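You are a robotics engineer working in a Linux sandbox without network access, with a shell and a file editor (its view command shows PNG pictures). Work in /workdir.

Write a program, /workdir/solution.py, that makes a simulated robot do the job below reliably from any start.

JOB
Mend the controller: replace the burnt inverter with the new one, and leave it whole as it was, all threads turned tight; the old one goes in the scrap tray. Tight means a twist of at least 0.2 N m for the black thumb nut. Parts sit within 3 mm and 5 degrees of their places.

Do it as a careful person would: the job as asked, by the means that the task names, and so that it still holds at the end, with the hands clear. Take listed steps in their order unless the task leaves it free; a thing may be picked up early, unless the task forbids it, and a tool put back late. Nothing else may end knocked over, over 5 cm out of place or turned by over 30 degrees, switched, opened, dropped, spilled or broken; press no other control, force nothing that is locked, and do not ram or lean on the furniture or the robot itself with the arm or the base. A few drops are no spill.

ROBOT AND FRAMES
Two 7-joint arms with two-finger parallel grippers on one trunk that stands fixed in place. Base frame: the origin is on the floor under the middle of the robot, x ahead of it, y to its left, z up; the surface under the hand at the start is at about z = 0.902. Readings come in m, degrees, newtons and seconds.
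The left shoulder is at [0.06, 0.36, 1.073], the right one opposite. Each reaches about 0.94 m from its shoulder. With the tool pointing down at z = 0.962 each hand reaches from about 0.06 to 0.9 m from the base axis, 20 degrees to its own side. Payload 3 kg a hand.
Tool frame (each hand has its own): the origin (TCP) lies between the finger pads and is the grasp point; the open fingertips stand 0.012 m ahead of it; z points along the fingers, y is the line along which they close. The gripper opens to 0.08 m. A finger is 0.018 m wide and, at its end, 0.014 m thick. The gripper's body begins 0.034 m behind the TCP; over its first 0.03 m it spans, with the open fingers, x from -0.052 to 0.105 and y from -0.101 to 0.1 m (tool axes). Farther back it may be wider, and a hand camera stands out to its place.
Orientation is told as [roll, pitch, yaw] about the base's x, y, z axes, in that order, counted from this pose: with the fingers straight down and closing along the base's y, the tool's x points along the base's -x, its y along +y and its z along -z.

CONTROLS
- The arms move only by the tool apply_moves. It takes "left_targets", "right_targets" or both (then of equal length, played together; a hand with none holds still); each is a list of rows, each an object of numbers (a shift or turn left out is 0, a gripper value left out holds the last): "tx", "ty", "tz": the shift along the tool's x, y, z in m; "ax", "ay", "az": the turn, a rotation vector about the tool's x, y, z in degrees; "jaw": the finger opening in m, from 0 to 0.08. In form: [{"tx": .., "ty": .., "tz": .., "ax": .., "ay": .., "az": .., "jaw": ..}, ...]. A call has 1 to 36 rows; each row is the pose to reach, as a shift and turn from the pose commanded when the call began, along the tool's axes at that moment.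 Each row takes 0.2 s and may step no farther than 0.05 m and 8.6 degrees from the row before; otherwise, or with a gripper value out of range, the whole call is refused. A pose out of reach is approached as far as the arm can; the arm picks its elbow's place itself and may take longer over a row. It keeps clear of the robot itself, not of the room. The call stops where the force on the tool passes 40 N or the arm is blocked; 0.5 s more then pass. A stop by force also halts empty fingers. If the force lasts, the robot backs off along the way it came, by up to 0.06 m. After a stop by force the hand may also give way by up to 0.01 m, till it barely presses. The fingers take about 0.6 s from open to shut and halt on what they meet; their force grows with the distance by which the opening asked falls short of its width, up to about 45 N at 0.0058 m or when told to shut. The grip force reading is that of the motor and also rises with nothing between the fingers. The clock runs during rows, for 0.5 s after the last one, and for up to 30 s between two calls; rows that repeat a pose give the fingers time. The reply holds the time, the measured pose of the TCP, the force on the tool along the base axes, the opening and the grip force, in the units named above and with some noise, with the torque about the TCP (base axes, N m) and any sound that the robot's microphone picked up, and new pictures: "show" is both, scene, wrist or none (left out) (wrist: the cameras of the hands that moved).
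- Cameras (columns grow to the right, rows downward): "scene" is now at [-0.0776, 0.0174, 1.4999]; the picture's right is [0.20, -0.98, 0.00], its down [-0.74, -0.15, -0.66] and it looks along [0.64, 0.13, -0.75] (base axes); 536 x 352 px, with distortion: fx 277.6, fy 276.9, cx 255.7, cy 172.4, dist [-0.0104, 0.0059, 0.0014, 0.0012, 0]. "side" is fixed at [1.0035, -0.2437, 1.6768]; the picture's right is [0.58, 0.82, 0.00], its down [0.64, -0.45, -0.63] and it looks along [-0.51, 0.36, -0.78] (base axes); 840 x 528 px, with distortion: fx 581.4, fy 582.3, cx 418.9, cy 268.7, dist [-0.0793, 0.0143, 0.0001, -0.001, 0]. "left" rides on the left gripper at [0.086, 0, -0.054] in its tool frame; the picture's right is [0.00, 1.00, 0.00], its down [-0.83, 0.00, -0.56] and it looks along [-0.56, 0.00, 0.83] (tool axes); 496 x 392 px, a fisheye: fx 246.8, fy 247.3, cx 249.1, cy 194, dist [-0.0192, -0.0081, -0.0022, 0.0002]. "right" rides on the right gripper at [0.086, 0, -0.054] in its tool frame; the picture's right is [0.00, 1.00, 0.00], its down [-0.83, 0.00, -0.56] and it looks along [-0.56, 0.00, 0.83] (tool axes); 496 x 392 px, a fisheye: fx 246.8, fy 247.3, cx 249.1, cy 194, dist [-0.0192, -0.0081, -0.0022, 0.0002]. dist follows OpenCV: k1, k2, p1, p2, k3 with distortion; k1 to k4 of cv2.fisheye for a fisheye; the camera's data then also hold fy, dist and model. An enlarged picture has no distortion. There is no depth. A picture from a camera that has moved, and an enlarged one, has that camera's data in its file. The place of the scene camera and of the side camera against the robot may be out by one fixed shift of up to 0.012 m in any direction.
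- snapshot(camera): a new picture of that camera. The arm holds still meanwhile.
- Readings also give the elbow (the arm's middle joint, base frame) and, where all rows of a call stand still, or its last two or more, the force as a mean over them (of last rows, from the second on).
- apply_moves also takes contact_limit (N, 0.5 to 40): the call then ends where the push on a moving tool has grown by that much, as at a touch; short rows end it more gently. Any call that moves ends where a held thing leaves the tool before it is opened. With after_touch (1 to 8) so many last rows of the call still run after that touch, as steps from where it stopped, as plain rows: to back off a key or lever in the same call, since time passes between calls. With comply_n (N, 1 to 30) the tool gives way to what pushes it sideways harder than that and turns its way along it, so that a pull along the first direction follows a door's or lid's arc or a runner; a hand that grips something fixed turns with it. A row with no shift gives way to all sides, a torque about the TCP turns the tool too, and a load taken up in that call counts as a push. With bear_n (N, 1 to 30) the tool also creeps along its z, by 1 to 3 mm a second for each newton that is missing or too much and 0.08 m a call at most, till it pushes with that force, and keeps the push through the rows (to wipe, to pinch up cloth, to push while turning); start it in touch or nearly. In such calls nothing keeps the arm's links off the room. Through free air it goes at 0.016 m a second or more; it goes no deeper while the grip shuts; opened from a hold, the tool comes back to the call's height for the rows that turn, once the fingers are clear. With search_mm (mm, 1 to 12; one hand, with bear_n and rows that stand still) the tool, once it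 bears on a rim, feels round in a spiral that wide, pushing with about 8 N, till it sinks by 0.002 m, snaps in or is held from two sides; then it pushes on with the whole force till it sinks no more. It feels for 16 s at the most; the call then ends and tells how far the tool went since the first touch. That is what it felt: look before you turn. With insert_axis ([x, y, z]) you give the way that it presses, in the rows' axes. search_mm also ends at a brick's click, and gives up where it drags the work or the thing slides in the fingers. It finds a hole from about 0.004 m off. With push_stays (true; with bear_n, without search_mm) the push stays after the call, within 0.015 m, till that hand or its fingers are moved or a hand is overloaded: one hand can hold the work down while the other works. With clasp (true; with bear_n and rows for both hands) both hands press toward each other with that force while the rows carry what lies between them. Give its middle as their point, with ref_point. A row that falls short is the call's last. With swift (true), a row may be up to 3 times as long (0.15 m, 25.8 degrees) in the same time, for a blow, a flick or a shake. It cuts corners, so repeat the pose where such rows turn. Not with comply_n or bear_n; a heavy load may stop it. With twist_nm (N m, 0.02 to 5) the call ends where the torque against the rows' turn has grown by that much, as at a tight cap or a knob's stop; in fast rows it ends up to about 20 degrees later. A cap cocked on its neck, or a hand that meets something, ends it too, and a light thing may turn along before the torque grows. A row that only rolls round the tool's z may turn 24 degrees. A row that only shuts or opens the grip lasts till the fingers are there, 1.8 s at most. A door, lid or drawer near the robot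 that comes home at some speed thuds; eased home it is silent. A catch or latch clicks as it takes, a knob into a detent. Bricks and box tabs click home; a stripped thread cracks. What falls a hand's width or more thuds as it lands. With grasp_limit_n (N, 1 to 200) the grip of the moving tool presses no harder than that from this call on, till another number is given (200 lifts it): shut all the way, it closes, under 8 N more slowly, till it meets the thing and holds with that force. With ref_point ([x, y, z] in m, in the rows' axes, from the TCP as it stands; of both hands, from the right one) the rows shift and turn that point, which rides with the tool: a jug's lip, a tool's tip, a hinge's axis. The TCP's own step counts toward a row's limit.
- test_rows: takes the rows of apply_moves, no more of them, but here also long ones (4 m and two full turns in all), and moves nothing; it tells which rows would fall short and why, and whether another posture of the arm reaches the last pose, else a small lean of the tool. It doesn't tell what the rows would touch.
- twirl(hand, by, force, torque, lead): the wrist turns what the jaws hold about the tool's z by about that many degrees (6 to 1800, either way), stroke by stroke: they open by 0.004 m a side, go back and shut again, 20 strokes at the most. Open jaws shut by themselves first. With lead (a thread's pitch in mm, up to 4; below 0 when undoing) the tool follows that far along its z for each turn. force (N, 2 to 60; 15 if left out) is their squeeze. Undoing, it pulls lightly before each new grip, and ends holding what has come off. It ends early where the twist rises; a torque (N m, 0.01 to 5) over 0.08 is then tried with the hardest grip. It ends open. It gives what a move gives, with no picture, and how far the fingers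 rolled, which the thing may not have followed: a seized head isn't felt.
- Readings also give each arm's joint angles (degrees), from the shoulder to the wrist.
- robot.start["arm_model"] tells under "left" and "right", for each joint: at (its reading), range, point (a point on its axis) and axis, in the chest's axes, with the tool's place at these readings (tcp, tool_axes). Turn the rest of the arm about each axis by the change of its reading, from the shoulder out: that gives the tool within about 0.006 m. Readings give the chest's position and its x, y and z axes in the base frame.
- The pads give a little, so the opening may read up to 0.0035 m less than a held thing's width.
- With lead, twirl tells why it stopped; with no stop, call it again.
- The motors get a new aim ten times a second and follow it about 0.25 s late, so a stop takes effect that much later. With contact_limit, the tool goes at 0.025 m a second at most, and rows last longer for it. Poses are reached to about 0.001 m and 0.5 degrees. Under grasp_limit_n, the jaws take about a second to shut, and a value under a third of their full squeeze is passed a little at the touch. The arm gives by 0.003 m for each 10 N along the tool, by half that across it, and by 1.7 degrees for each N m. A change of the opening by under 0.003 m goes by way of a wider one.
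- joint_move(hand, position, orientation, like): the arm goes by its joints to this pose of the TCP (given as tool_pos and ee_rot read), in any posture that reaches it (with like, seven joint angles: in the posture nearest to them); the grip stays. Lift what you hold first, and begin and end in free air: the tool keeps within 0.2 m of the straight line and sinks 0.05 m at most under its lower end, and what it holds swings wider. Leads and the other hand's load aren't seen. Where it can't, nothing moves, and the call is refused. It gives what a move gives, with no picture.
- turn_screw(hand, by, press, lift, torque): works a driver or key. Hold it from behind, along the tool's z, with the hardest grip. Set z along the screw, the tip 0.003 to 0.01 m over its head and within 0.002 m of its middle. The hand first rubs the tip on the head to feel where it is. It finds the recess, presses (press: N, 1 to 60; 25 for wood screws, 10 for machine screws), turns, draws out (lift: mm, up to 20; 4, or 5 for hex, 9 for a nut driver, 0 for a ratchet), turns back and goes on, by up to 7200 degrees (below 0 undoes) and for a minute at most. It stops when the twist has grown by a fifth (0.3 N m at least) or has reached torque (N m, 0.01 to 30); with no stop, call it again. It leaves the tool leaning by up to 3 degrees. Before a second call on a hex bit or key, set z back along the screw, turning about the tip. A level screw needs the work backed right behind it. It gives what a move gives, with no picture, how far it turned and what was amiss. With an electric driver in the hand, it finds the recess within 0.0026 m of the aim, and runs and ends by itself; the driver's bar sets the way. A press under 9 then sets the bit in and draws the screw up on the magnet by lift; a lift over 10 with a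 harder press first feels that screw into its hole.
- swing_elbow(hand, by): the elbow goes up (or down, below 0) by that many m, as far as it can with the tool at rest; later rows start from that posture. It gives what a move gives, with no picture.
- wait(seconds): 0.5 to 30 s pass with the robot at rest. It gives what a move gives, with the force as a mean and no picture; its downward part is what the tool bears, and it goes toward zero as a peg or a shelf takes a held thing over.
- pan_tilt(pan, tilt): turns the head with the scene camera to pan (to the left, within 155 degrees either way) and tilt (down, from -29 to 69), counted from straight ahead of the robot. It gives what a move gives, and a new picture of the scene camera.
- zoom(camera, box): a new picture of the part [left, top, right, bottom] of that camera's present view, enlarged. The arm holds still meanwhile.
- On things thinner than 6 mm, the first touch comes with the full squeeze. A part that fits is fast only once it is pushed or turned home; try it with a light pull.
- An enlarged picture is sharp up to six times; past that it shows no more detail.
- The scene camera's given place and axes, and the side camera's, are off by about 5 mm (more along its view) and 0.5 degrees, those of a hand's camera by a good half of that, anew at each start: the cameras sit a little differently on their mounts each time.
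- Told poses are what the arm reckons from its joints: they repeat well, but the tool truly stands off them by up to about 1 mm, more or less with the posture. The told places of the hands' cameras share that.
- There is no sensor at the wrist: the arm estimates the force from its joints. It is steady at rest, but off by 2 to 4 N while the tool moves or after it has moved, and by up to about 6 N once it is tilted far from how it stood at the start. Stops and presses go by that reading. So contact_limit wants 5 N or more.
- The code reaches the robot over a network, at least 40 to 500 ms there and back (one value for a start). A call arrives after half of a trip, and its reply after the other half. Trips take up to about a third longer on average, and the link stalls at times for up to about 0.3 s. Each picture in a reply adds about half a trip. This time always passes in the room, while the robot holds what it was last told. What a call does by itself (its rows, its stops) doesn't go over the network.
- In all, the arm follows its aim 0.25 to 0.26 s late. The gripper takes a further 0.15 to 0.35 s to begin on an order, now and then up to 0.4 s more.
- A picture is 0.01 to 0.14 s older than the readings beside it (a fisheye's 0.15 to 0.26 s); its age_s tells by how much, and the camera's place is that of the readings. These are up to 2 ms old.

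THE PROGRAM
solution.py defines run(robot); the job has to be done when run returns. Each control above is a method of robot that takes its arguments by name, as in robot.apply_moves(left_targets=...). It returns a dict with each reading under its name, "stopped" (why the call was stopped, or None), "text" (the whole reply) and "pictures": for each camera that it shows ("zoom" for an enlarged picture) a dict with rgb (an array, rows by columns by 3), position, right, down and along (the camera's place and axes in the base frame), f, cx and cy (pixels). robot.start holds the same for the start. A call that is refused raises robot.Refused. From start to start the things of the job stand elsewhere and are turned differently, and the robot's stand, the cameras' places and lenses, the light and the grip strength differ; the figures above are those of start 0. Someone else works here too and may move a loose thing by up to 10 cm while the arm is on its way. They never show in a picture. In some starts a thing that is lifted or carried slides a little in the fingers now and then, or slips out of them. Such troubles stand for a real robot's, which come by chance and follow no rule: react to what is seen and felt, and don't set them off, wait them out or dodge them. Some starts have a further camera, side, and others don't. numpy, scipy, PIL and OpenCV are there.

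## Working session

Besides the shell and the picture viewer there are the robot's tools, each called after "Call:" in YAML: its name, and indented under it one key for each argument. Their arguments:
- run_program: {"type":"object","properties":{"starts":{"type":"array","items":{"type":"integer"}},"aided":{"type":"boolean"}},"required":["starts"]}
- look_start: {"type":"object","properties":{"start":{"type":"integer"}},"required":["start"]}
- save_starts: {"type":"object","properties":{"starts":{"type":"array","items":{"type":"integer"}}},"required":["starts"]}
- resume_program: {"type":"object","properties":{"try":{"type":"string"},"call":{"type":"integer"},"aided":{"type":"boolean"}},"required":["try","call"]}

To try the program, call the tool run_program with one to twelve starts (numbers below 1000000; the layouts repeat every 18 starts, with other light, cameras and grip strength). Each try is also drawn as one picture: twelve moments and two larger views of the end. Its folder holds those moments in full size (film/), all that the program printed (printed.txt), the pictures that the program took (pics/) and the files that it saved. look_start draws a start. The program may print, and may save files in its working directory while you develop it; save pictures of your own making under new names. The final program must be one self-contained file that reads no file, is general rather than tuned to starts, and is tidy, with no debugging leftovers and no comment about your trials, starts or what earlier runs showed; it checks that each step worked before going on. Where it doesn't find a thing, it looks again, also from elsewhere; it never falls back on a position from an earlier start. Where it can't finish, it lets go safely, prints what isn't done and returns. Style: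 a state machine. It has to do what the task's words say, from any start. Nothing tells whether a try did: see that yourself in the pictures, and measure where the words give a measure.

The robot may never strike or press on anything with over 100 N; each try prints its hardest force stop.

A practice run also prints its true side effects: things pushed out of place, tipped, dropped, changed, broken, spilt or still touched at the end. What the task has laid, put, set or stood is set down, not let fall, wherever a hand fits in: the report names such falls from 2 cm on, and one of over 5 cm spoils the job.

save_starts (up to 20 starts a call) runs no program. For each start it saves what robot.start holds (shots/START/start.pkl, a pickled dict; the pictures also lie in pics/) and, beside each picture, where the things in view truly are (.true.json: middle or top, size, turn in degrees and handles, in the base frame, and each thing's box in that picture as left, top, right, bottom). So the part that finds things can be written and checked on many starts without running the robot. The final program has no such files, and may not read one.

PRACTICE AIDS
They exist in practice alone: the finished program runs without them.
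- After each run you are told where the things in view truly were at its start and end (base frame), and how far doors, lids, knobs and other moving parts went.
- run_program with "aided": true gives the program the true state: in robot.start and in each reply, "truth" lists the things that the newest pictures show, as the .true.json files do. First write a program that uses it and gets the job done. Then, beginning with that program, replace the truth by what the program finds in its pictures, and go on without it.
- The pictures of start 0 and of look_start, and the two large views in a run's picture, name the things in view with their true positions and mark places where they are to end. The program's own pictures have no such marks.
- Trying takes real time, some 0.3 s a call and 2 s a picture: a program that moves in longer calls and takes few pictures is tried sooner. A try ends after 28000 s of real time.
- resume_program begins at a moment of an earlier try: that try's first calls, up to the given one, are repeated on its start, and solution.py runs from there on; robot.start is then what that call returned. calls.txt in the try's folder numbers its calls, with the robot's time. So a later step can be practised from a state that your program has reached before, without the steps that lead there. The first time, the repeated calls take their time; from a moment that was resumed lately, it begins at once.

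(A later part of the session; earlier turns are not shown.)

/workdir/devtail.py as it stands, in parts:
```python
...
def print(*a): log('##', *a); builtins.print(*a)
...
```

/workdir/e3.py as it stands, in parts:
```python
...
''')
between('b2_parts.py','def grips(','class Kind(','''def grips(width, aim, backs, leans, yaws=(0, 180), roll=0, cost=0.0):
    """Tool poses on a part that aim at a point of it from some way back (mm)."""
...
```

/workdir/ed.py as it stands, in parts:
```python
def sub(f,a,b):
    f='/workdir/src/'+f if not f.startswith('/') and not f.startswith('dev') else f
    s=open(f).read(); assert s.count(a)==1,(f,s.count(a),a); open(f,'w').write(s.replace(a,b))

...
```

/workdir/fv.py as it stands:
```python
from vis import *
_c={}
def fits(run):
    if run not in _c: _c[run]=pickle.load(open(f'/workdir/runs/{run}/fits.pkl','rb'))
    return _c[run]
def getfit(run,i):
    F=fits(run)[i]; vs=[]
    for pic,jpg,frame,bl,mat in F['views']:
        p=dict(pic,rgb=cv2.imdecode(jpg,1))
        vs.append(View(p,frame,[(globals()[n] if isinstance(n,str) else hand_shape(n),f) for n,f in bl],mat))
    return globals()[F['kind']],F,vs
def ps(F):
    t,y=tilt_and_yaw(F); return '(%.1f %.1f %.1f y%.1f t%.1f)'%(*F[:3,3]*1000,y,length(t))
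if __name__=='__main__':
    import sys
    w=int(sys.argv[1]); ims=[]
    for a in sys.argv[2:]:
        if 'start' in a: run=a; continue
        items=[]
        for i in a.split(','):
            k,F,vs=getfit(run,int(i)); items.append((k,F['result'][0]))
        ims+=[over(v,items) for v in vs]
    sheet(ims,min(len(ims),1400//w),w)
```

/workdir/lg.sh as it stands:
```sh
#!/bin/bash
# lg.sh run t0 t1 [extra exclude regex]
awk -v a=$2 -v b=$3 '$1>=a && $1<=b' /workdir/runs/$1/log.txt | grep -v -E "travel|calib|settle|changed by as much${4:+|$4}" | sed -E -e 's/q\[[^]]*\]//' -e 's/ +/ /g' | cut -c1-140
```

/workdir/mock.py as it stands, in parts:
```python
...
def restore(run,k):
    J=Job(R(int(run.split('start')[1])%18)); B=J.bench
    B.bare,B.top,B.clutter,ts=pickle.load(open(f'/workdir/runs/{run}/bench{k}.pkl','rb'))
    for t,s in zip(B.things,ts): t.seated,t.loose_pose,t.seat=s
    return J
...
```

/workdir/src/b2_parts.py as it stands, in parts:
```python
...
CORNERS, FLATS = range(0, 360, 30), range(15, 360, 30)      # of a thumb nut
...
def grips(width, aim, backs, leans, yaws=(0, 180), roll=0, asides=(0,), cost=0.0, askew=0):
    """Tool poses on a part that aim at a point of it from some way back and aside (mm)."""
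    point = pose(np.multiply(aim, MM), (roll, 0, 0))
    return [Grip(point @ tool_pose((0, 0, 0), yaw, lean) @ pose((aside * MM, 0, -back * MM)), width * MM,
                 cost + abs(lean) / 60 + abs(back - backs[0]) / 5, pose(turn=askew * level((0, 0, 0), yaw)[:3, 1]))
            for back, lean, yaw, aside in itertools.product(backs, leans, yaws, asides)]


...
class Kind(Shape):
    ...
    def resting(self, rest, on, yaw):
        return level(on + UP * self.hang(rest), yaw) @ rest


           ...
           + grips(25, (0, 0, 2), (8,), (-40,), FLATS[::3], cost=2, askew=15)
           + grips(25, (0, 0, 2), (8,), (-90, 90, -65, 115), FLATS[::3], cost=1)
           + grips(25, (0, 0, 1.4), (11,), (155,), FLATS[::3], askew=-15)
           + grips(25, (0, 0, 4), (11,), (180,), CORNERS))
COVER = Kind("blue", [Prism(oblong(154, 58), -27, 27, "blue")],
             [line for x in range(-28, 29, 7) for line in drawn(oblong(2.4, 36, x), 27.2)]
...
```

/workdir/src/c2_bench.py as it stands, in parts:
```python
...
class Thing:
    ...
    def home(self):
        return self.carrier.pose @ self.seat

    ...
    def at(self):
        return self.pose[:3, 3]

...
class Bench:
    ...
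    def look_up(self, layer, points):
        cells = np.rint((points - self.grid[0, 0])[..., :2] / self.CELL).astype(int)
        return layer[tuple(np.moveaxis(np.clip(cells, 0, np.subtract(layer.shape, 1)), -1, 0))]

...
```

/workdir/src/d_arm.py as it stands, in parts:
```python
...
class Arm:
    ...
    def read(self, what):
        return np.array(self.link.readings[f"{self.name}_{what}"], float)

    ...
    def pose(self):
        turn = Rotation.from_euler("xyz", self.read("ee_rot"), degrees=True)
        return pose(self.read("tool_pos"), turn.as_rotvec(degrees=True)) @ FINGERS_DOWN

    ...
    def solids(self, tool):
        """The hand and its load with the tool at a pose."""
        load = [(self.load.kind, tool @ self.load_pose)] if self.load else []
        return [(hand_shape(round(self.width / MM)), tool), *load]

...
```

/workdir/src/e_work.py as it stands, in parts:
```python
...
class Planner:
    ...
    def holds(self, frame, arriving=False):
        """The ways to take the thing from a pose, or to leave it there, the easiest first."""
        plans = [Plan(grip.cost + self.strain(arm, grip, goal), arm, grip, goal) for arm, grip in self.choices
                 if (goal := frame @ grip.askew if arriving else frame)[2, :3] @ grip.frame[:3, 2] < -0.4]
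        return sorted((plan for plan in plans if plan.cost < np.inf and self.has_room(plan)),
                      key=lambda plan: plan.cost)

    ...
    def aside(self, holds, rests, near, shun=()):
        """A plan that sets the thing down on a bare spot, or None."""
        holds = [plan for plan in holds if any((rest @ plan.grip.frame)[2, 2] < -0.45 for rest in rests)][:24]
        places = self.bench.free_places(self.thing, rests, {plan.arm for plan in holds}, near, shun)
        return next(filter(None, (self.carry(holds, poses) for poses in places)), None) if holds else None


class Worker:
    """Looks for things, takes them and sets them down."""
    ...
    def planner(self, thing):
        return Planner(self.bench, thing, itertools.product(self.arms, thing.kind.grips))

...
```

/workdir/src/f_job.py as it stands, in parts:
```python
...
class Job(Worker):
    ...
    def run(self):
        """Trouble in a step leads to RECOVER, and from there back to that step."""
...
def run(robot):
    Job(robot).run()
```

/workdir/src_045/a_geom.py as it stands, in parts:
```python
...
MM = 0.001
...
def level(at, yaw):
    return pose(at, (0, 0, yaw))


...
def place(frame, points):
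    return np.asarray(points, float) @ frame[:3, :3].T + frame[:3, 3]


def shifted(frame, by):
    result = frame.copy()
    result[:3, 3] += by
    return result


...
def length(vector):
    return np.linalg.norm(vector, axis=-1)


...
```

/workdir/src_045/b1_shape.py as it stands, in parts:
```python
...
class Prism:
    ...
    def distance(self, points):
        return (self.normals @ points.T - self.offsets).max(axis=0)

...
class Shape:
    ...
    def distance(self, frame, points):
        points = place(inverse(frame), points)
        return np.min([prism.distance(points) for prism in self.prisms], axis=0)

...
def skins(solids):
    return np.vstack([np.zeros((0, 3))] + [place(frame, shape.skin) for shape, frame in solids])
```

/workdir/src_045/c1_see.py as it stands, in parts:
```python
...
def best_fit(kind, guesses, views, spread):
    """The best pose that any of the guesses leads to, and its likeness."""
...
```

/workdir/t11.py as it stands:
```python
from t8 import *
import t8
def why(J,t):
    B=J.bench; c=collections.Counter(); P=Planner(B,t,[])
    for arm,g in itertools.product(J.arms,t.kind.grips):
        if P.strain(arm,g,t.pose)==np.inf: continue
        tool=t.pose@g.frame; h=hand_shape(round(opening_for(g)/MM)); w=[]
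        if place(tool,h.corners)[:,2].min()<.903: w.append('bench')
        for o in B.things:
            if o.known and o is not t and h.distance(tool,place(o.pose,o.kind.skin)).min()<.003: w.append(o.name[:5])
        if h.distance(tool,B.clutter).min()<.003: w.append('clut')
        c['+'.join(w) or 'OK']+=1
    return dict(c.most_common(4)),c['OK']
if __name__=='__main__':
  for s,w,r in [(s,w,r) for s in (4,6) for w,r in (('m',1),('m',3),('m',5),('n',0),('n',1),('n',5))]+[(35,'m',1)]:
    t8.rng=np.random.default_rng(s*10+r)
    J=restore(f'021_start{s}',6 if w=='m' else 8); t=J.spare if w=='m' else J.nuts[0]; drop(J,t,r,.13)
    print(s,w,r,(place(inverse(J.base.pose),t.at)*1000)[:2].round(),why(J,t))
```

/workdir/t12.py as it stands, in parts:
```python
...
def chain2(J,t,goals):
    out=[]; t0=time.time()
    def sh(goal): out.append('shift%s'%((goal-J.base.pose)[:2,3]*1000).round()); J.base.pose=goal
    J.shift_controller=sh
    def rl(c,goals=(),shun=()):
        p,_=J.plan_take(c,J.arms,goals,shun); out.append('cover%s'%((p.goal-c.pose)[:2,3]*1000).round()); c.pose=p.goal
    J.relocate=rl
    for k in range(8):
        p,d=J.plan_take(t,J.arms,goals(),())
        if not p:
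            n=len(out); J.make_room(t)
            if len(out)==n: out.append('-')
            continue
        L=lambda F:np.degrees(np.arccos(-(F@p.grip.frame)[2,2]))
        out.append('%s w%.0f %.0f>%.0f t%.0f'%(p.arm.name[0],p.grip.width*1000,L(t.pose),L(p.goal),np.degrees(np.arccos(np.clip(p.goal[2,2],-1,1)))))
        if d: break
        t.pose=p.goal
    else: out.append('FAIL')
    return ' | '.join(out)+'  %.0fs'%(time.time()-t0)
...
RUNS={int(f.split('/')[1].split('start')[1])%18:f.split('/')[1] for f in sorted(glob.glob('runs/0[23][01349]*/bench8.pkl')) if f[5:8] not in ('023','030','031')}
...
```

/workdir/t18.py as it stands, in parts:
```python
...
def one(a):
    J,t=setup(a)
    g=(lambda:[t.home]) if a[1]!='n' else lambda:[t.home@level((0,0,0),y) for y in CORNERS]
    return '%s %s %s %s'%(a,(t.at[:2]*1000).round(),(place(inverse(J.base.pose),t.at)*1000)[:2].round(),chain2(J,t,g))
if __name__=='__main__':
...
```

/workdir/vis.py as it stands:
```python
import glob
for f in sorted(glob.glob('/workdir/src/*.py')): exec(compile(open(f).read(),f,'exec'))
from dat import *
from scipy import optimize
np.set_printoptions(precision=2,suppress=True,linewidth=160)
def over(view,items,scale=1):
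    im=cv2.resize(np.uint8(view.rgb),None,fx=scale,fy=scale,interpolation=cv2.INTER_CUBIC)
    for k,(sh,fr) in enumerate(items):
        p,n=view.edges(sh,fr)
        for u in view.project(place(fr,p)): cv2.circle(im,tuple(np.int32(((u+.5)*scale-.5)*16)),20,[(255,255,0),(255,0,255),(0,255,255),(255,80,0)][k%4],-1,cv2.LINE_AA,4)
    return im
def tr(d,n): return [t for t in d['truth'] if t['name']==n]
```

```bash
cd /workdir && ./lg.sh 046_start274 946 1420 "stroke|elbow|NUT n(9|31|1) |n1 v2" | cut -c1-125 | head -90
```

```text
 969.3 fit#156 TRAY n9 v2 (710.2 -215.1 917.3 y90.1 t0.0) like 0.74 err [ 0.19 -0.07 -1.73] yaw -90.0 tilt 0
 979.4 fit#157 HOLDER n9 v2 (700.6 188.8 908.2 y90.1 t0.0) like 0.67 err [ 0.6 -1.2 -0.83] yaw -90.0 tilt 0
 983.2 STATE put the cover on cpu 128
 994.2 fit#158 COVER n7 v2 (528.0 -1.9 929.4 y90.1 t90.0) like 0.74 err [ 0.03 -0.94 -1.63] yaw -90.0 tilt 90
1004.1 lower r (528.5 55.7 954.2 y90.1 t35.0) w67.0 F[ 1.3 -0.4 1. ]
1010.0 seize r (528.3 55.2 954.6 y90.0 t35.0) w53.7 F[ 0.1 -0.5 0.2]
1017.1 fit#160 COVER n6 v1 (32.2 -0.1 53.1 y145.1 t89.8) like 0.70 
1017.1 load True [32.17 -0.13 53.11] (590.0 -229.7 1089.7 y0.4 t90.1) err [-0.01 1.25 -0.3 ] yaw -65.0 tilt 90
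1023.1 lower r (589.7 -254.7 1042.8 y89.9 t55.0) w53.7 F[ 2.2 -1.9 1.4]
1026.0 touch True r (590.5 -255.2 1036.1 y89.9 t55.5) w53.7 F[ 2.3 -1.5 2.8] dz 4.3
1032.0 let_go r (589.4 -271.7 1142.2 y89.9 t55.5) w66.7 F[ 1.9 -2.2 1.4]
1043.8 fit#161 COVER n7 v1 (593.1 -230.0 978.3 y-0.2 t90.0) like 0.76 err [ 2.07 0.02 -0.68] yaw -179.0 tilt 90
1043.8 fit#162 COVER n1 v1 (593.1 -230.0 978.3 y-0.2 t90.0) like 0.76 err [ 2.07 0.02 -0.68] yaw -179.0 tilt 90
1053.2 lower l (567.9 -230.8 1036.7 y-0.5 t55.0) w71.0 F[ 0.6 -0.2 1.4]
1057.7 seize l (568.4 -230.0 1035.2 y0.1 t55.0) w57.8 F[ 2.7 -0.9 -0.3]
1069.0 fit#163 BASE n7 v2 (719.7 -12.2 900.5 y86.6 t0.0) like 0.00 err [ 0.66 -0.23 -1.5 ] yaw -93.0 tilt 0
1069.0 ## put the cover on: the controller is not where it was
1069.0 STATE clear the hands and look again cpu 135
1072.0 fit#165 COVER n4 v1 (32.5 0.2 51.4 y-0.1 t145.0) like 0.85 
1072.0 load True [32.55 0.18 51.38] (619.4 40.7 1040.7 y89.9 t0.1) err [-0.58 0.72 -1.32] yaw -90.0 tilt 0
1078.0 lower l (620.6 95.7 959.4 y90.1 t35.1) w57.8 F[2.5 0.3 0.6]
1081.0 touch True l (620.4 96.4 951.5 y90.0 t35.1) w57.8 F[ 1.2 -0.9 2.3] dz 3.1
1086.4 let_go l (619.7 107.7 1026.9 y89.9 t35.1) w70.9 F[ 0.4 0.9 -0.6]
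1090.3 fit#166 COVER n7 v2 (620.3 40.5 928.3 y89.8 t0.2) like 0.74 err [ 0.33 0.54 -0.67] yaw -90.0 tilt 0
1096.6 let_go l (619.8 118.9 1043.7 y90.1 t35.0) w80.0 F[ 1.9 1.3 -1.6]
1125.9 fit#168 COVER n7 v2 (620.9 38.9 927.7 y89.8 t0.2) like 0.76 err [ 0.87 -1.13 -1.25] yaw -90.0 tilt 0
1137.2 fit#170 BASE n7 v2 (719.7 -12.2 900.0 y86.7 t0.0) like 0.58 err [ 0.71 -0.22 -2.01] yaw -93.0 tilt 0
1143.7 fit#172 NUT n7 v2 (590.5 -159.6 908.9 y150.0 t0.2) like 0.71 err [ 0.48 -0.57 -0.14] yaw 90.0 tilt 0
1153.6 fit#174 NUT n7 v2 (685.1 142.9 913.6 y71.3 t90.1) like 0.50 err [ 1.05 -5.12 -0.43] yaw -177.0 tilt 90
1164.7 fit#176 TRAY n7 v2 (710.3 -215.1 917.6 y90.0 t0.0) like 0.77 err [ 0.26 -0.09 -1.44] yaw -90.0 tilt 0
1174.5 fit#177 HOLDER n7 v2 (700.4 189.0 908.6 y90.1 t0.0) like 0.63 err [ 0.44 -1. -0.42] yaw -90.0 tilt 0
1178.3 STATE put the cover on cpu 145
1185.5 fit#178 COVER n7 v2 (620.7 39.8 928.1 y89.7 t0.2) like 0.77 err [ 0.66 -0.21 -0.87] yaw -90.0 tilt 0
1193.9 lower r (620.7 4.6 949.4 y89.9 t0.3) w70.7 F[ 1.6 -0.8 1.3]
1195.8 seize r (620.6 4.6 949.6 y89.8 t0.4) w57.8 F[ 1.4 -0.9 1.2]
1202.8 fit#180 BASE n7 v2 (719.3 -11.9 899.5 y86.5 t0.0) like 0.80 err [ 0.3 0.09 -2.51] yaw -93.0 tilt 0
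1205.6 fit#182 COVER n6 v1 (-36.4 -0.0 21.2 y-22.3 t179.6) like 0.69 
1205.6 load True [-36.4 -0.05 21.18] (719.8 -10.3 1039.1 y86.3 t0.5) err [ 0.8 0.65 -0.91] yaw -94.0 tilt 1
1211.7 lower r (717.0 -48.7 997.5 y86.3 t0.4) w57.8 F[1.5 0.4 0.4]
1211.7 fit#183 COVER n6 v1 (-36.2 -0.0 20.9 y-21.4 t179.5) like 0.71 
1211.7 load True [-36.19 -0.02 20.94] (719.3 -12.7 976.3 y86.4 t0.1) err [ 0.35 0.26 -0.69] yaw -94.0 tilt 0
1218.7 touch True r (717.0 -48.0 973.6 y86.4 t0.4) w57.8 F[ 0.3 -0.2 1. ] dz 4.6
1229.9 let_go r (716.8 -47.7 1023.1 y86.4 t0.4) w70.9 F[ 1.1 0.8 -0.1]
1233.8 fit#184 COVER n7 v2 (719.7 -12.8 952.4 y86.5 t0.0) like 0.74 err [ 0.74 0.24 -0.55] yaw -93.0 tilt 0
1233.8 fit#186 BASE n7 v2 (719.0 -12.3 901.1 y86.7 t0.0) like 0.73 err [ 0.01 -0.35 -0.86] yaw -93.0 tilt 0
1233.8 STATE do the nuts up tight cpu 150
1248.3 fit#188 NUT n7 v2 (590.3 -160.2 908.9 y150.2 t0.2) like 0.74 err [ 0.27 -1.22 -0.08] yaw 90.0 tilt 0
1258.6 lower l (589.7 -159.9 917.3 y-89.8 t0.1) w38.2 F[1.4 0.8 3.3]
1264.0 seize l (590.0 -160.2 917.1 y-89.3 t0.1) w25.0 F[-1. -0.9 0.2]
1271.8 fit#190 COVER n7 v2 (719.2 -13.1 952.5 y86.6 t0.0) like 0.64 err [ 0.16 -0.07 -0.5 ] yaw -93.0 tilt 0
1274.1 fit#191 NUT n6 v1 (0.6 0.0 8.4 y-91.0 t179.6) like 0.80 
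1274.1 load True [0.56 0.04 8.42] (722.8 47.3 1018.3 y146.9 t0.4) err [-0.22 -0.74 -0.72] yaw 87.0 tilt 0
1277.8 lower l (721.8 46.7 1017.0 y-93.0 t0.5) w25.0 F[0.6 0.2 3.4]
1277.8 fit#192 NUT n6 v1 (0.6 0.0 8.4 y-91.0 t179.6) like 0.78 
1277.8 load True [0.56 0.04 8.42] (721.9 47.3 1008.6 y146.9 t0.1) err [-0.11 0.33 -0.42] yaw 87.0 tilt 0
1285.8 touch True l (722.3 46.8 1002.4 y-93.0 t0.5) w25.0 F[-0.6 1.7 3. ] dz 4.0
1290.3 let_go l (722.6 46.4 1023.0 y-93.0 t0.5) w38.0 F[-1.7 1.5 0.2]
1298.4 fit#193 COVER n7 v2 (719.9 -11.8 951.9 y86.6 t0.0) like 0.64 err [ 0.86 1.24 -1.13] yaw -93.0 tilt 0
1298.4 fit#194 NUT n7 v2 (722.5 48.2 994.2 y146.6 t0.2) like 0.73 err [0.46 0.24 0.17] yaw 87.0 tilt 0
1303.5 lower l (721.9 48.6 1001.7 y56.4 t0.1) w38.0 F[-1.2 -0.1 2.4]
1388.9 press l (722.9 47.9 994.6 y56.8 t0.2) w23.3 F[-3.7 1.6 13.6]
1388.9 fit#196 COVER n11 v1 (720.4 -11.6 951.9 y86.1 t0.0) like 0.82 err [ 0.41 0.38 -1.13] yaw -94.0 tilt 0
1402.6 tighten True 20 T0.01 23.4/12/-0.15/99/-94 23.4/11/-0.14/92/-94 23.3/13/0.17/85/-94 23.3/11/0.14/79/-94 23.3/13/0.16/7
1407.0 let_go l (722.7 48.3 1023.4 y-23.3 t0.2) w36.4 F[ 0.6 -0.4 1.3]
1410.9 fit#197 COVER n7 v2 (720.4 -12.2 952.3 y85.9 t0.0) like 0.54 err [ 0.4 -0.18 -0.67] yaw -94.0 tilt 0
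1410.9 fit#198 NUT n7 v2 (723.8 48.1 986.6 y77.9 t0.0) like 0.55 err [-0.18 0.13 -0.42] yaw 47.0 tilt 0
1410.9 ## do the nuts up tight: the thumb nut cannot be gripped as it must be
1410.9 STATE clear the hands and look again cpu 164
```

View /workdir/runs/046_start274/film.png

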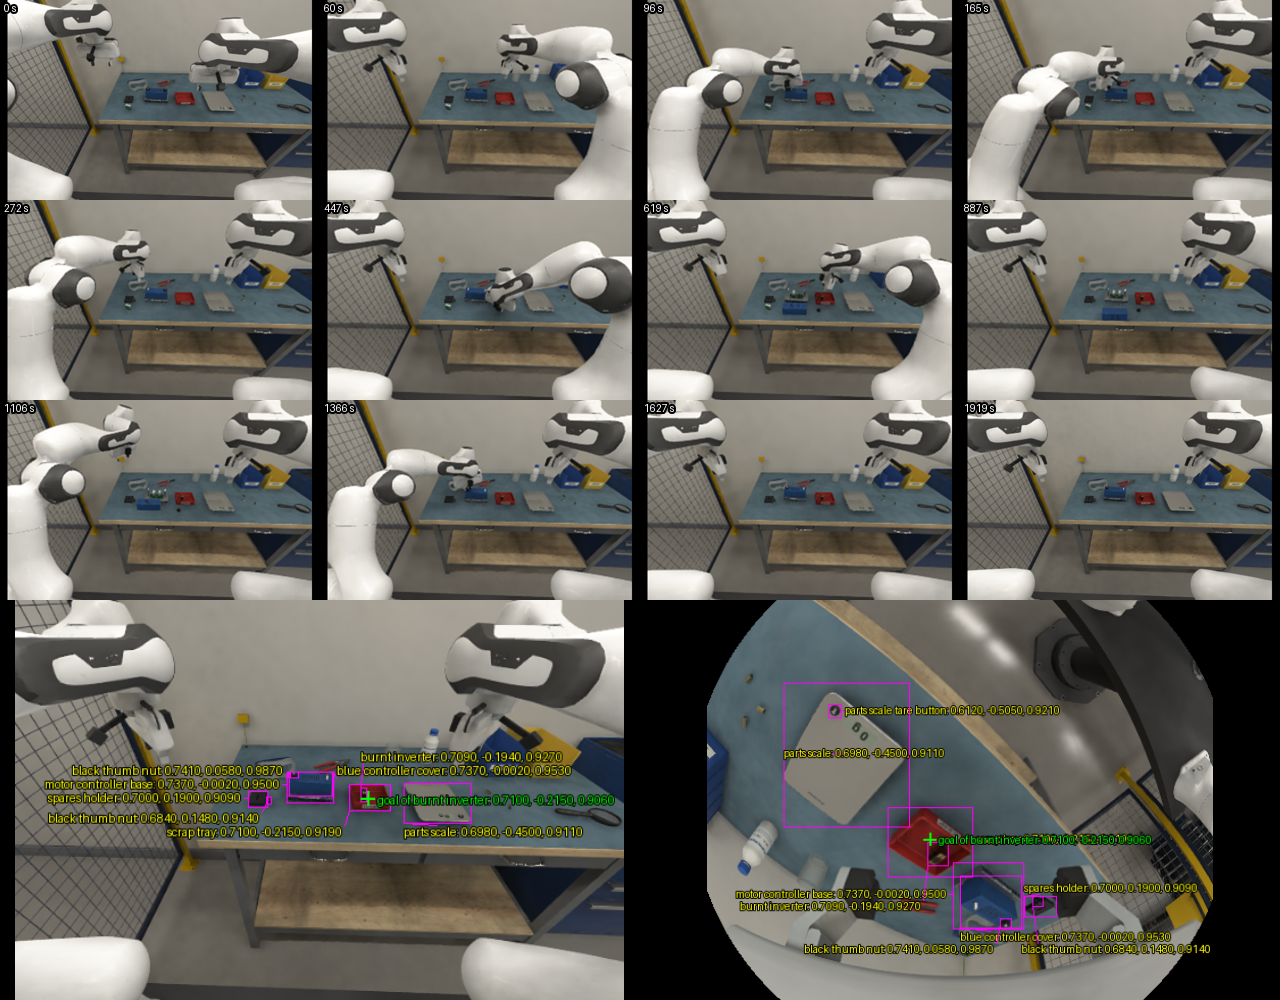

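```bash
cd /workdir && export OMP_NUM_THREADS=1 && cat > t27.py <<'E'
from t12 import *
import sys
TW={'NUT':[pose((0,0,.004),(180,0,0))],'COVER':[pose(turn=(a,0,0)) for a in (180,90,-90)]}
def one(run):
    cv2.setNumThreads(1); out=[]
    for i,F in enumerate(fits(run)):
        r,al=F['result']
        if F['kind'] in TW and len(F['guesses'])==7 and .5<r[2,3]<.94+.045*(abs(r[2,0])>.9) and al>.25:
            k,F,vs=getfit(run,i); sw=np.degrees(MM/k.radius); sp=(3,3,2,0,0,min(12,3*sw))
            a=[best_fit(k,[r@t],vs,sp)[1] for t in [np.eye(4)]+TW[F['kind']]]
            out.append((run,i,F['kind'],len(vs),round(r[2,2],1),np.round(a,2)))
    _c.clear(); return out
from fv import _c
if __name__=='__main__':
  rs=[f.split('/')[1] for f in sorted(glob.glob('runs/0[34][02346]*/fits.pkl'))]
  with Pool(2) as p: R_=sum(p.map(one,rs,1),[])
  pickle.dump(R_,open('v/tw.pkl','wb'))
  for k in TW:
    L=[r for r in R_ if r[2]==k]; q=np.array([r[5][1:].max()/r[5][0] for r in L]); print(k,len(L),np.percentile(q,[5,50,90,97,100]),np.percentile([r[5][0] for r in L],[0,5,50]))
    for r,x in zip(L,q):
        if x>.9 or r[4]<.9: print(r)
E
timeout 570 python t27.py
```

```text
NUT 174 [0.53 0.56 0.61 1.2  1.24] [0.38 0.48 0.65]
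('030_start48', 1, 'NUT', 2, np.float64(-1.0), array([0.48, 0.47]))
('030_start48', 7, 'NUT', 2, np.float64(-1.0), array([0.59, 0.58]))
('030_start48', 10, 'NUT', 2, np.float64(-1.0), array([0.54, 0.57]))
('030_start48', 13, 'NUT', 2, np.float64(0.0), array([0.64, 0.35]))
('032_start59', 168, 'NUT', 2, np.float64(-1.0), array([0.52, 0.51]))
('032_start59', 171, 'NUT', 2, np.float64(-1.0), array([0.5 , 0.52]))
('032_start59', 174, 'NUT', 2, np.float64(0.0), array([0.48, 0.35]))
('032_start59', 176, 'NUT', 2, np.float64(0.0), array([0.48, 0.33]))
('032_start59', 180, 'NUT', 2, np.float64(0.0), array([0.59, 0.33]))
('046_start274', 174, 'NUT', 2, np.float64(-0.0), array([0.5, 0.6]))
('046_start274', 201, 'NUT', 2, np.float64(-0.0), array([0.48, 0.58]))
('046_start274', 206, 'NUT', 2, np.float64(-0.0), array([0.5 , 0.61]))
('046_start274', 212, 'NUT', 2, np.float64(-0.0), array([0.39, 0.47]))
('046_start274', 214, 'NUT', 2, np.float64(-0.0), array([0.38, 0.47]))
('046_start274', 217, 'NUT', 2, np.float64(-0.0), array([0.46, 0.57]))
('046_start274', 222, 'NUT', 2, np.float64(-0.0), array([0.49, 0.58]))
('046_start274', 227, 'NUT', 2, np.float64(-0.0), array([0.42, 0.51]))
('046_start274', 232, 'NUT', 2, np.float64(-0.0), array([0.49, 0.57]))
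COVER 102 [0.57 0.7  0.78 0.84 1.  ] [0.64 0.69 0.78]
('046_start274', 158, 'COVER', 2, np.float64(0.0), array([0.74, 0.74, 0.19, 0.47]))
('046_start274', 161, 'COVER', 1, np.float64(0.0), array([0.75, 0.45, 0.71, 0.71]))
```

```bash
cd /workdir && export OMP_NUM_THREADS=1 && python - <<'E'
from ed import *
sub('b2_parts.py','''           + grips(25, (0, 0, 2), (8,), (-90, 90, -65, 115), FLATS[::3], cost=1)
''','''           + grips(25, (0, 0, 2), (8,), (-90, 90, -65, 115), FLATS[::3], cost=1)
           + grips(25, (0, 0, 2), (10,), (-90, 90, -65, 115, -115, 65), FLATS[::3], asides=(7, -7), cost=3)
''')
E
cat > t28.py <<'E'
from t12 import *
import sys
def land(J,t,ri,rng):
    B=J.bench; sol=B.solids([t])
    def ok(F):
        pts=place(F,t.kind.skin)
        return all(k.distance(f,pts).min()>0 for k,f in sol) and length((B.clutter-F[:3,3])[:,:2]).min()>.015
    while 1:
        a=rng.random(); at=a*t.at+(1-a)*t.home[:3,3]; at[2]=.902
        if rng.random()<.4: at=t.home[:3,3]*[1,1,0]+[0,0,.902]
        w=rng.uniform(0,360); d=level((0,0,0),w)[:3,0]; F=t.kind.resting(t.kind.rests[ri],at,rng.uniform(0,360))
        n=0
        while not ok(F) and n<40: F=shifted(F,d*.003); n+=1
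        if n==40: continue
        for _ in range(int(rng.exponential(.04)/.002)):
            if not ok(shifted(F,d*.002)): break
            F=shifted(F,d*.002)
        if B.look_up(B.top,F[:3,3]): t.pose=F; return
def make(a):
    k,w,ri,seed=a; J=restore(RUNS[k],6 if w=='m' else 8); t=J.spare if w=='m' else J.nuts[seed%2]
    land(J,t,ri,np.random.default_rng(seed)); return J,t
def one(a):
    J,t=make(a); pts=place(t.pose,t.kind.skin)
    near=' '.join('%s%.0f'%(o.name[:4],d*1000) for o in J.bench.things if o.known and o is not t and not o.seated and (d:=o.kind.distance(o.pose,pts).min())<.05)
    s='%s %s %s'%(a,((t.at-J.base.at)[:2]*1000).round(),near)
    return s+' :: '+chain2(J,t,lambda:[t.home] if a[1]=='m' else [t.home@level((0,0,0),y) for y in CORNERS])
if __name__=='__main__':
  jobs=[(k,w,ri,k*10+j) for k in sorted(RUNS) for j,(w,ri) in enumerate((('n',0),('n',0),('n',1),('n',5),('m',1+k%2),('m',3+k%3)))]
  if len(sys.argv)>1: jobs=[eval(l[:l.index(')')+1]) for l in open(sys.argv[1]) if 'FAIL' in l]
  with Pool(2) as p:
    for l in p.imap(one,jobs): print(l,flush=True)
E
sed -i 's/        t.pose=p.goal$/        t.pose=p.goal@inverse(p.grip.askew)/' t12.py
timeout 575 python t28.py > v/mc1.txt; wc -l v/mc1.txt; grep FAIL v/mc1.txt | cut -c1-170
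```

```text
32 v/mc1.txt
(4, 'n', 1, 42) [  1. 155.] spar3 :: - | - | - | - | - | - | - | - | FAIL  23s
(4, 'n', 5, 43) [115. -45.]  :: - | - | - | - | - | - | - | - | FAIL  7s
```

```bash
cd /workdir && export OMP_NUM_THREADS=1 && cut -c1-170 v/mc1.txt; cat > t29.py <<'E'
from t28 import *
for a in eval(sys.argv[1]):
    J,t=make(a); print(a,ps(t.pose),t.pose[:3,2],why(J,t),len(t.kind.grips))
E
python t29.py "[(4,'n',1,42),(4,'n',5,43)]"
```

```text
(0, 'n', 0, 0) [87. 80.] cont21 spar17 :: l w25 25>25 t0  0s
(0, 'n', 0, 1) [  -0. -156.] scra35 :: l w25 0>0 t0  0s
(0, 'n', 1, 2) [ 68. -81.] cont26 scra22 :: r w25 25>25 t90 | r w25 25>65 t0  43s
(0, 'n', 5, 3) [  10. -114.] cont13 scra40 :: shift[-26.  15.] | r w25 0>0 t180 | r w25 25>50 t105 | r w25 25>65 t0  87s
(0, 'm', 1, 4) [126.  31.]  :: l w38 0>0 t90 | l w38 30>60 t0 | r w38 0>0 t0  66s
(0, 'm', 3, 5) [77. 28.] cont10 :: l w16 0>0 t90 | l w16 60>30 t0 | l w38 0>0 t0  67s
(1, 'n', 0, 10) [ 121. -117.] scra24 :: r w25 0>0 t0  0s
(1, 'n', 0, 11) [-58. -84.] cont4 scra50 :: shift[12. 22.] | l w25 25>25 t0  5s
(1, 'n', 1, 12) [ 31. 128.] cont28 spar22 :: shift[ 39. -22.] | r w25 25>25 t90 | r w25 25>65 t0  48s
(1, 'n', 5, 13) [ -77. -174.] scra42 :: r w25 25>50 t105 | r w25 25>65 t0  48s
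(1, 'm', 2, 14) [ -58. -169.] thum2 scra16 :: r w42 15>15 t90 | l w38 30>60 t0 | l w38 0>0 t0  64s
(1, 'm', 4, 15) [ 13. 135.] cont19 spar1 :: l w16 0>0 t90 | r w16 60>30 t0 | r w38 0>0 t0  53s
(2, 'n', 0, 20) [-19. 102.] cont6 spar43 :: shift[  7. -13.] | l w25 25>25 t0  3s
(2, 'n', 0, 21) [ -87. -187.]  :: r w25 0>0 t0  0s
(2, 'n', 1, 22) [ 91. 122.] spar21 :: l w25 0>0 t90 | l w25 25>65 t0  43s
(2, 'n', 5, 23) [-42. -76.] cont0 :: shift[ 7. 13.] | l w25 25>50 t105 | r w25 25>65 t0  43s
(2, 'm', 1, 24) [133. -40.]  :: r w38 10>10 t90 | l w38 30>60 t0 | r w38 0>0 t0  57s
(2, 'm', 5, 25) [ 76. -24.] cont9 :: shift[-25.   0.] | r w38 60>30 t90 | l w38 0>0 t90 | l w38 30>60 t0 | l w38 0>0 t0  76s
(3, 'n', 0, 30) [ 39. 129.] cont29 spar0 :: shift[-10. -17.] | l w25 0>0 t0  4s
(3, 'n', 0, 31) [ -32. -126.] cont27 scra34 :: r w25 0>0 t0  0s
(3, 'n', 1, 32) [-71. 141.] cont47 :: shift[-5. -9.] | l w25 50>25 t15 | l w25 0>0 t0  21s
(3, 'n', 5, 33) [  36. -155.] burn36 scra1 :: r w25 0>0 t180 | l w25 25>50 t105 | r w25 25>65 t0  96s
(3, 'm', 2, 34) [114. -20.] cont43 cove20 :: l w38 10>10 t90 | l w38 30>60 t0 | l w38 0>0 t0  62s
(3, 'm', 3, 35) [57. 12.] cont0 :: shift[-20.   0.] | l w16 0>0 t90 | l w16 60>30 t0 | r w38 0>0 t0  61s
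(4, 'n', 0, 40) [ 80. 169.]  :: shift[-15.   0.] | l w25 25>25 t0  2s
(4, 'n', 0, 41) [-67. -87.] cont7 scra37 :: shift[ 0. 15.] | r w25 0>0 t0  2s
(4, 'n', 1, 42) [  1. 155.] spar3 :: - | - | - | - | - | - | - | - | FAIL  23s
(4, 'n', 5, 43) [115. -45.]  :: - | - | - | - | - | - | - | - | FAIL  7s
(4, 'm', 1, 44) [-76.  30.] cont12 cove1 :: cover[  -0. -230.] | r w38 10>10 t90 | l w38 30>60 t0 | r w38 0>0 t0  68s
(4, 'm', 4, 45) [-68.  50.] cont7 cove12 :: cover[  -0. -230.] | l w16 15>15 t90 | l w16 60>30 t0 | r w38 0>0 t0  68s
(5, 'n', 0, 50) [-51. 131.] cont24 :: l w25 0>0 t0  0s
(5, 'n', 0, 51) [44. 85.] cont40 spar1 :: l w25 0>0 t0  0s
(4, 'n', 1, 42) (720.8 143.6 914.6 y-108.9 t90.0) [-1.    0.07  0.  ] ({'bench+spare': 8, 'contr+cover+spare': 5, 'cover+spare': 4, 'contr+cover+spare+clut': 3}, 0) 240
(4, 'n', 5, 43) (834.3 -56.7 909.0 y-57.9 t0.0) [-0. -0. -1.] ({'bench+contr+cover+sound+new i+clut': 2, 'bench+contr+cover+sound+new i+scrap': 1, 'bench+contr+cover+burnt+sound+new i+scrap': 1, 'contr+cover': 1}, 0) 240
```

```bash
cd /workdir && export OMP_NUM_THREADS=1 && pkill -f t28.py; python - <<'E' 2>&1 | head -40 | cut -c1-150
from t28 import *
import cProfile,pstats
t0=time.time(); print(one((2,'m',1,24)))
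cProfile.run("one((2,'m',1,24))",'v/p'); pstats.Stats('v/p').sort_stats('cumtime').print_stats(26)
E
ps aux --sort=-%cpu | head -4 | cut -c1-150
```

```text
(2, 'm', 1, 24) [133. -40.]  :: r w38 10>10 t90 | l w38 30>60 t0 | r w38 0>0 t0  59s
Thu Dec 24 04:36:23 2026    v/p

         64831793 function calls (64330013 primitive calls) in 78.511 seconds

   Ordered by: cumulative time
   List reduced from 258 to 26 due to restriction <26>

   ncalls  tottime  percall  cumtime  percall filename:lineno(function)
        1    0.000    0.000   78.511   78.511 {built-in method builtins.exec}
        1    0.000    0.000   78.511   78.511 <string>:1(<module>)
        1    0.000    0.000   78.511   78.511 /workdir/t28.py:22(one)
        1    0.000    0.000   78.474   78.474 /workdir/t12.py:3(chain2)
        3    0.012    0.004   78.473   26.158 /workdir/src/e_work.py:217(plan_take)
        2    0.027    0.013   78.117   39.059 /workdir/src/e_work.py:45(detour)
      691    1.197    0.002   77.439    0.112 /workdir/src/e_work.py:31(holds)
      686    0.036    0.000   76.796    0.112 /workdir/src/e_work.py:52(<lambda>)
502862/1106    0.213    0.000   48.246    0.044 {built-in method builtins.sorted}
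    36785    0.112    0.000   48.208    0.001 /workdir/src/e_work.py:35(<genexpr>)
    83627    0.317    0.000   48.097    0.001 /workdir/src/e_work.py:28(has_room)
    83627    0.789    0.000   47.711    0.001 /workdir/src/d_arm.py:114(has_room)
    83690    0.067    0.000   29.421    0.000 {built-in method builtins.all}
   203353    0.190    0.000   29.363    0.000 /workdir/src/d_arm.py:119(<genexpr>)
   105207    6.568    0.000   28.553    0.000 /workdir/src/b1_shape.py:69(clears)
   317619    8.570    0.000   28.111    0.000 /workdir/src/d_arm.py:93(forearm)
   149798    0.379    0.000   27.929    0.000 /workdir/src/e_work.py:24(strain)
   149798    0.938    0.000   26.747    0.000 /workdir/src/d_arm.py:141(strain)
  3092237    2.165    0.000   17.143    0.000 /workdir/src/a_geom.py:70(length)
  2306960    2.672    0.000   15.852    0.000 /workdir/src/a_geom.py:74(unit)
    60799    0.442    0.000   14.559    0.000 /workdir/src/b1_shape.py:65(distance)
   782984    8.605    0.000   11.589    0.000 /workdir/src/b1_shape.py:22(distance)
   116996    0.380    0.000   10.825    0.000 /workdir/src/d_arm.py:123(roll)
  4777551    8.314    0.000    8.314    0.000 {method 'reduce' of 'numpy.ufunc' objects}


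USER       PID %CPU %MEM    VSZ   RSS TTY      STAT START   TIME COMMAND
root         1  0.4  0.3  66144 14316 ?        S<Ll Dec23   4:03 /process_api --firecracker-init --addr 0.0.0.0:2024 --max-ws-buffer-size 32768 --bloc
root      2161  0.4  0.0      0     0 ?        I    Dec23   3:31 [kdamond.0]
```

```bash
cd /workdir && export OMP_NUM_THREADS=1 && python - <<'E'
from ed import *
sub('b2_parts.py','''           + grips(25, (0, 0, 4), (11,), (180,), CORNERS))
''','''           + grips(25, (0, 0, 4), (11,), (180, 155, -155, 135, -135), CORNERS)
           + grips(14, (0, 0, 0), (8,), range(-165, 180, 30), roll=90, cost=4))
''')
s=open('t28.py').read()
s=s.replace("def land(","Planner.detour=lambda s,holds,goals: s.aside(holds,s.thing.kind.rests,np.array([.6,s.thing.at[1]/2,0]))\n_pt=Worker.plan_take\nWorker.plan_take=lambda *a:(_pt(*a)[0],True)\ndef land(")
s=s.replace("k*10+j) for k in sorted(RUNS)","k*10+j+1000*q) for q in range(3) for k in sorted(RUNS)")
open('t28.py','w').write(s)
E
timeout 575 python t28.py > v/mc1.txt; wc -l v/mc1.txt; grep FAIL v/mc1.txt | cut -c1-170
```

```text
321 v/mc1.txt
(4, 'n', 5, 43) [115. -45.]  :: - | - | - | - | - | - | - | - | FAIL  17s
(5, 'n', 5, 53) [  66. -102.] cont16 burn44 scra0 :: - | - | - | - | - | - | - | - | FAIL  27s
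(7, 'n', 5, 73) [  43. -119.] cont19 scra12 :: - | - | - | - | - | - | - | - | FAIL  8s
(7, 'm', 2, 74) [95. 74.] cont30 spar48 :: - | - | - | - | - | - | - | - | FAIL  5s
(13, 'n', 1, 132) [-37. -68.] cont17 thum1 :: - | - | - | - | - | - | - | - | FAIL  78s
(14, 'm', 1, 144) [ 93. -57.] cont38 :: - | - | - | - | - | - | - | - | FAIL  12s
(14, 'm', 5, 145) [ 172. -206.]  :: - | - | - | - | - | - | - | - | FAIL  7s
(2, 'n', 5, 1023) [  80. -137.] burn37 scra1 :: - | - | - | - | - | - | - | - | FAIL  43s
(4, 'm', 1, 1044) [132.  10.]  :: - | - | - | - | - | - | - | - | FAIL  21s
(6, 'm', 3, 1065) [  69. -121.] cont21 burn50 scra14 :: - | - | - | - | - | - | - | - | FAIL  38s
(7, 'n', 1, 1072) [-54. 116.] cont19 spar0 :: - | - | - | - | - | - | - | - | FAIL  17s
(7, 'm', 2, 1074) [121. -29.]  :: - | - | - | - | - | - | - | - | FAIL  7s
(8, 'n', 5, 1083) [174.  33.]  :: - | - | - | - | - | - | - | - | FAIL  14s
(9, 'm', 2, 1094) [  24. -110.] cont0 burn34 scra1 :: - | - | - | - | - | - | - | - | FAIL  24s
(10, 'n', 1, 1102) [  90. -104.] burn44 scra5 :: - | - | - | - | - | - | - | - | FAIL  33s
(13, 'n', 5, 1133) [  15. -107.] cont1 scra16 :: - | - | - | - | - | - | - | - | FAIL  54s
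(13, 'm', 2, 1134) [168.  57.]  :: - | - | - | - | - | - | - | - | FAIL  12s
(14, 'n', 5, 1143) [ 72. -22.] cont20 :: - | - | - | - | - | - | - | - | FAIL  9s
(14, 'm', 1, 1144) [ 49. -97.] cont5 :: - | - | - | - | - | - | - | - | FAIL  6s
(15, 'm', 3, 1155) [ 92. -94.] cont33 burn24 scra1 :: - | - | - | - | - | - | - | - | FAIL  27s
(17, 'm', 2, 1174) [   2. -109.] cont2 cove17 thum20 scra27 :: - | - | - | - | - | - | - | - | FAIL  58s
(2, 'm', 5, 2025) [  63. -133.] cont43 burn38 scra2 :: - | - | - | - | - | - | - | - | FAIL  49s
(6, 'n', 5, 2063) [   9. -132.] cont34 burn38 scra1 :: - | - | - | - | - | - | - | - | FAIL  40s
(9, 'n', 5, 2093) [  83. -111.] cont32 burn47 scra12 :: - | - | - | - | - | - | - | - | FAIL  17s
(12, 'n', 5, 2123) [ -7. -98.] cont0 burn48 scra0 :: - | - | - | - | - | - | - | - | FAIL  23s
(13, 'n', 0, 2131) [ 71. -94.] cont20 scra11 :: - | - | - | - | - | - | - | - | FAIL  58s
(13, 'n', 5, 2133) [ 94. -86.] cont27 scra19 :: - | - | - | - | - | - | - | - | FAIL  10s
(14, 'm', 1, 2144) [105.  76.] cont23 spar39 :: - | - | - | - | - | - | - | - | FAIL  9s
(16, 'n', 1, 2162) [-65.  19.] cont14 thum0 :: - | - | - | - | - | - | - | - | FAIL  34s
```

```bash
cd /workdir && export OMP_NUM_THREADS=1 && cat > t29.py <<'E'
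from t28 import *
for l in open(sys.argv[1]):
  if 'FAIL' in l:
    a=eval(l[:l.index(')')+1])
    J,t=make(a); B=J.bench; P=J.planner(t); H=P.holds(t.pose)
    def n(but,cl=True):
        Q=J.planner(t); Q.obstacles=np.vstack([B.clutter[:None if cl else 0],skins(B.solids([t]+but))]); return len(Q.holds(t.pose))
    ctl=[J.base]+[x for x in B.things if x.seated]
    print(a,(t.at[:2]*1000).round(),'holds',len(H),'free',n(B.things,False),'-ctl',n(ctl),'-tray',n([J.tray,J.burnt]),'-hold',n([J.holder]),'-clut',n([],False),'-nuts',n(J.nuts))
E
python t29.py v/mc1.txt
```

```text
(4, 'n', 5, 43) [834. -57.] holds 0 free 1 -ctl 1 -tray 0 -hold 0 -clut 0 -nuts 0
(5, 'n', 5, 53) [696.   8.] holds 0 free 24 -ctl 0 -tray 0 -hold 0 -clut 0 -nuts 0
(7, 'n', 5, 73) [ 799. -112.] holds 0 free 2 -ctl 0 -tray 0 -hold 0 -clut 0 -nuts 0
(7, 'm', 2, 74) [851.  82.] holds 0 free 3 -ctl 0 -tray 0 -hold 0 -clut 0 -nuts 0
(13, 'n', 1, 132) [673. -50.] holds 0 free 29 -ctl 5 -tray 0 -hold 0 -clut 0 -nuts 5
(14, 'm', 1, 144) [833.  45.] holds 0 free 12 -ctl 6 -tray 0 -hold 0 -clut 0 -nuts 0
(14, 'm', 5, 145) [ 911. -104.] holds 0 free 2 -ctl 0 -tray 2 -hold 0 -clut 0 -nuts 0
(2, 'n', 5, 1023) [ 722. -136.] holds 0 free 13 -ctl 0 -tray 6 -hold 0 -clut 0 -nuts 0
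(4, 'm', 1, 1044) [852.  -2.] holds 0 free 8 -ctl 0 -tray 0 -hold 0 -clut 2 -nuts 0
(6, 'm', 3, 1065) [760. -73.] holds 0 free 35 -ctl 0 -tray 23 -hold 0 -clut 0 -nuts 0
(7, 'n', 1, 1072) [703. 124.] holds 0 free 12 -ctl 0 -tray 0 -hold 3 -clut 0 -nuts 0
(7, 'm', 2, 1074) [877. -21.] holds 0 free 1 -ctl 0 -tray 0 -hold 0 -clut 0 -nuts 0
(8, 'n', 5, 1083) [835.  83.] holds 0 free 2 -ctl 0 -tray 0 -hold 0 -clut 1 -nuts 0
(9, 'm', 2, 1094) [ 765. -222.] holds 0 free 30 -ctl 0 -tray 0 -hold 0 -clut 0 -nuts 0
(10, 'n', 1, 1102) [711. -32.] holds 0 free 22 -ctl 0 -tray 2 -hold 0 -clut 0 -nuts 0
(13, 'n', 5, 1133) [725. -89.] holds 0 free 13 -ctl 9 -tray 0 -hold 0 -clut 0 -nuts 0
(13, 'm', 2, 1134) [879.  75.] holds 0 free 4 -ctl 3 -tray 0 -hold 0 -clut 0 -nuts 0
(14, 'n', 5, 1143) [812.  80.] holds 0 free 1 -ctl 1 -tray 0 -hold 0 -clut 0 -nuts 0
(14, 'm', 1, 1144) [788.   5.] holds 0 free 22 -ctl 20 -tray 0 -hold 0 -clut 0 -nuts 0
(15, 'm', 3, 1155) [740. -34.] holds 0 free 37 -ctl 0 -tray 7 -hold 0 -clut 0 -nuts 0
(17, 'm', 2, 1174) [ 654. -102.] holds 0 free 71 -ctl 0 -tray 0 -hold 0 -clut 0 -nuts 0
(2, 'm', 5, 2025) [ 706. -131.] holds 0 free 28 -ctl 0 -tray 13 -hold 0 -clut 0 -nuts 0
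(6, 'n', 5, 2063) [701. -85.] holds 0 free 14 -ctl 0 -tray 2 -hold 0 -clut 0 -nuts 0
(9, 'n', 5, 2093) [ 824. -224.] holds 0 free 2 -ctl 0 -tray 0 -hold 0 -clut 0 -nuts 0
(12, 'n', 5, 2123) [668. -65.] holds 0 free 23 -ctl 0 -tray 0 -hold 0 -clut 0 -nuts 0
(13, 'n', 0, 2131) [781. -76.] holds 0 free 32 -ctl 1 -tray 1 -hold 0 -clut 0 -nuts 0
(13, 'n', 5, 2133) [804. -68.] holds 0 free 3 -ctl 0 -tray 0 -hold 0 -clut 0 -nuts 0
(14, 'm', 1, 2144) [845. 178.] holds 0 free 6 -ctl 0 -tray 0 -hold 0 -clut 4 -nuts 0
(16, 'n', 1, 2162) [584. 155.] holds 0 free 29 -ctl 0 -tray 0 -hold 0 -clut 0 -nuts 0
```

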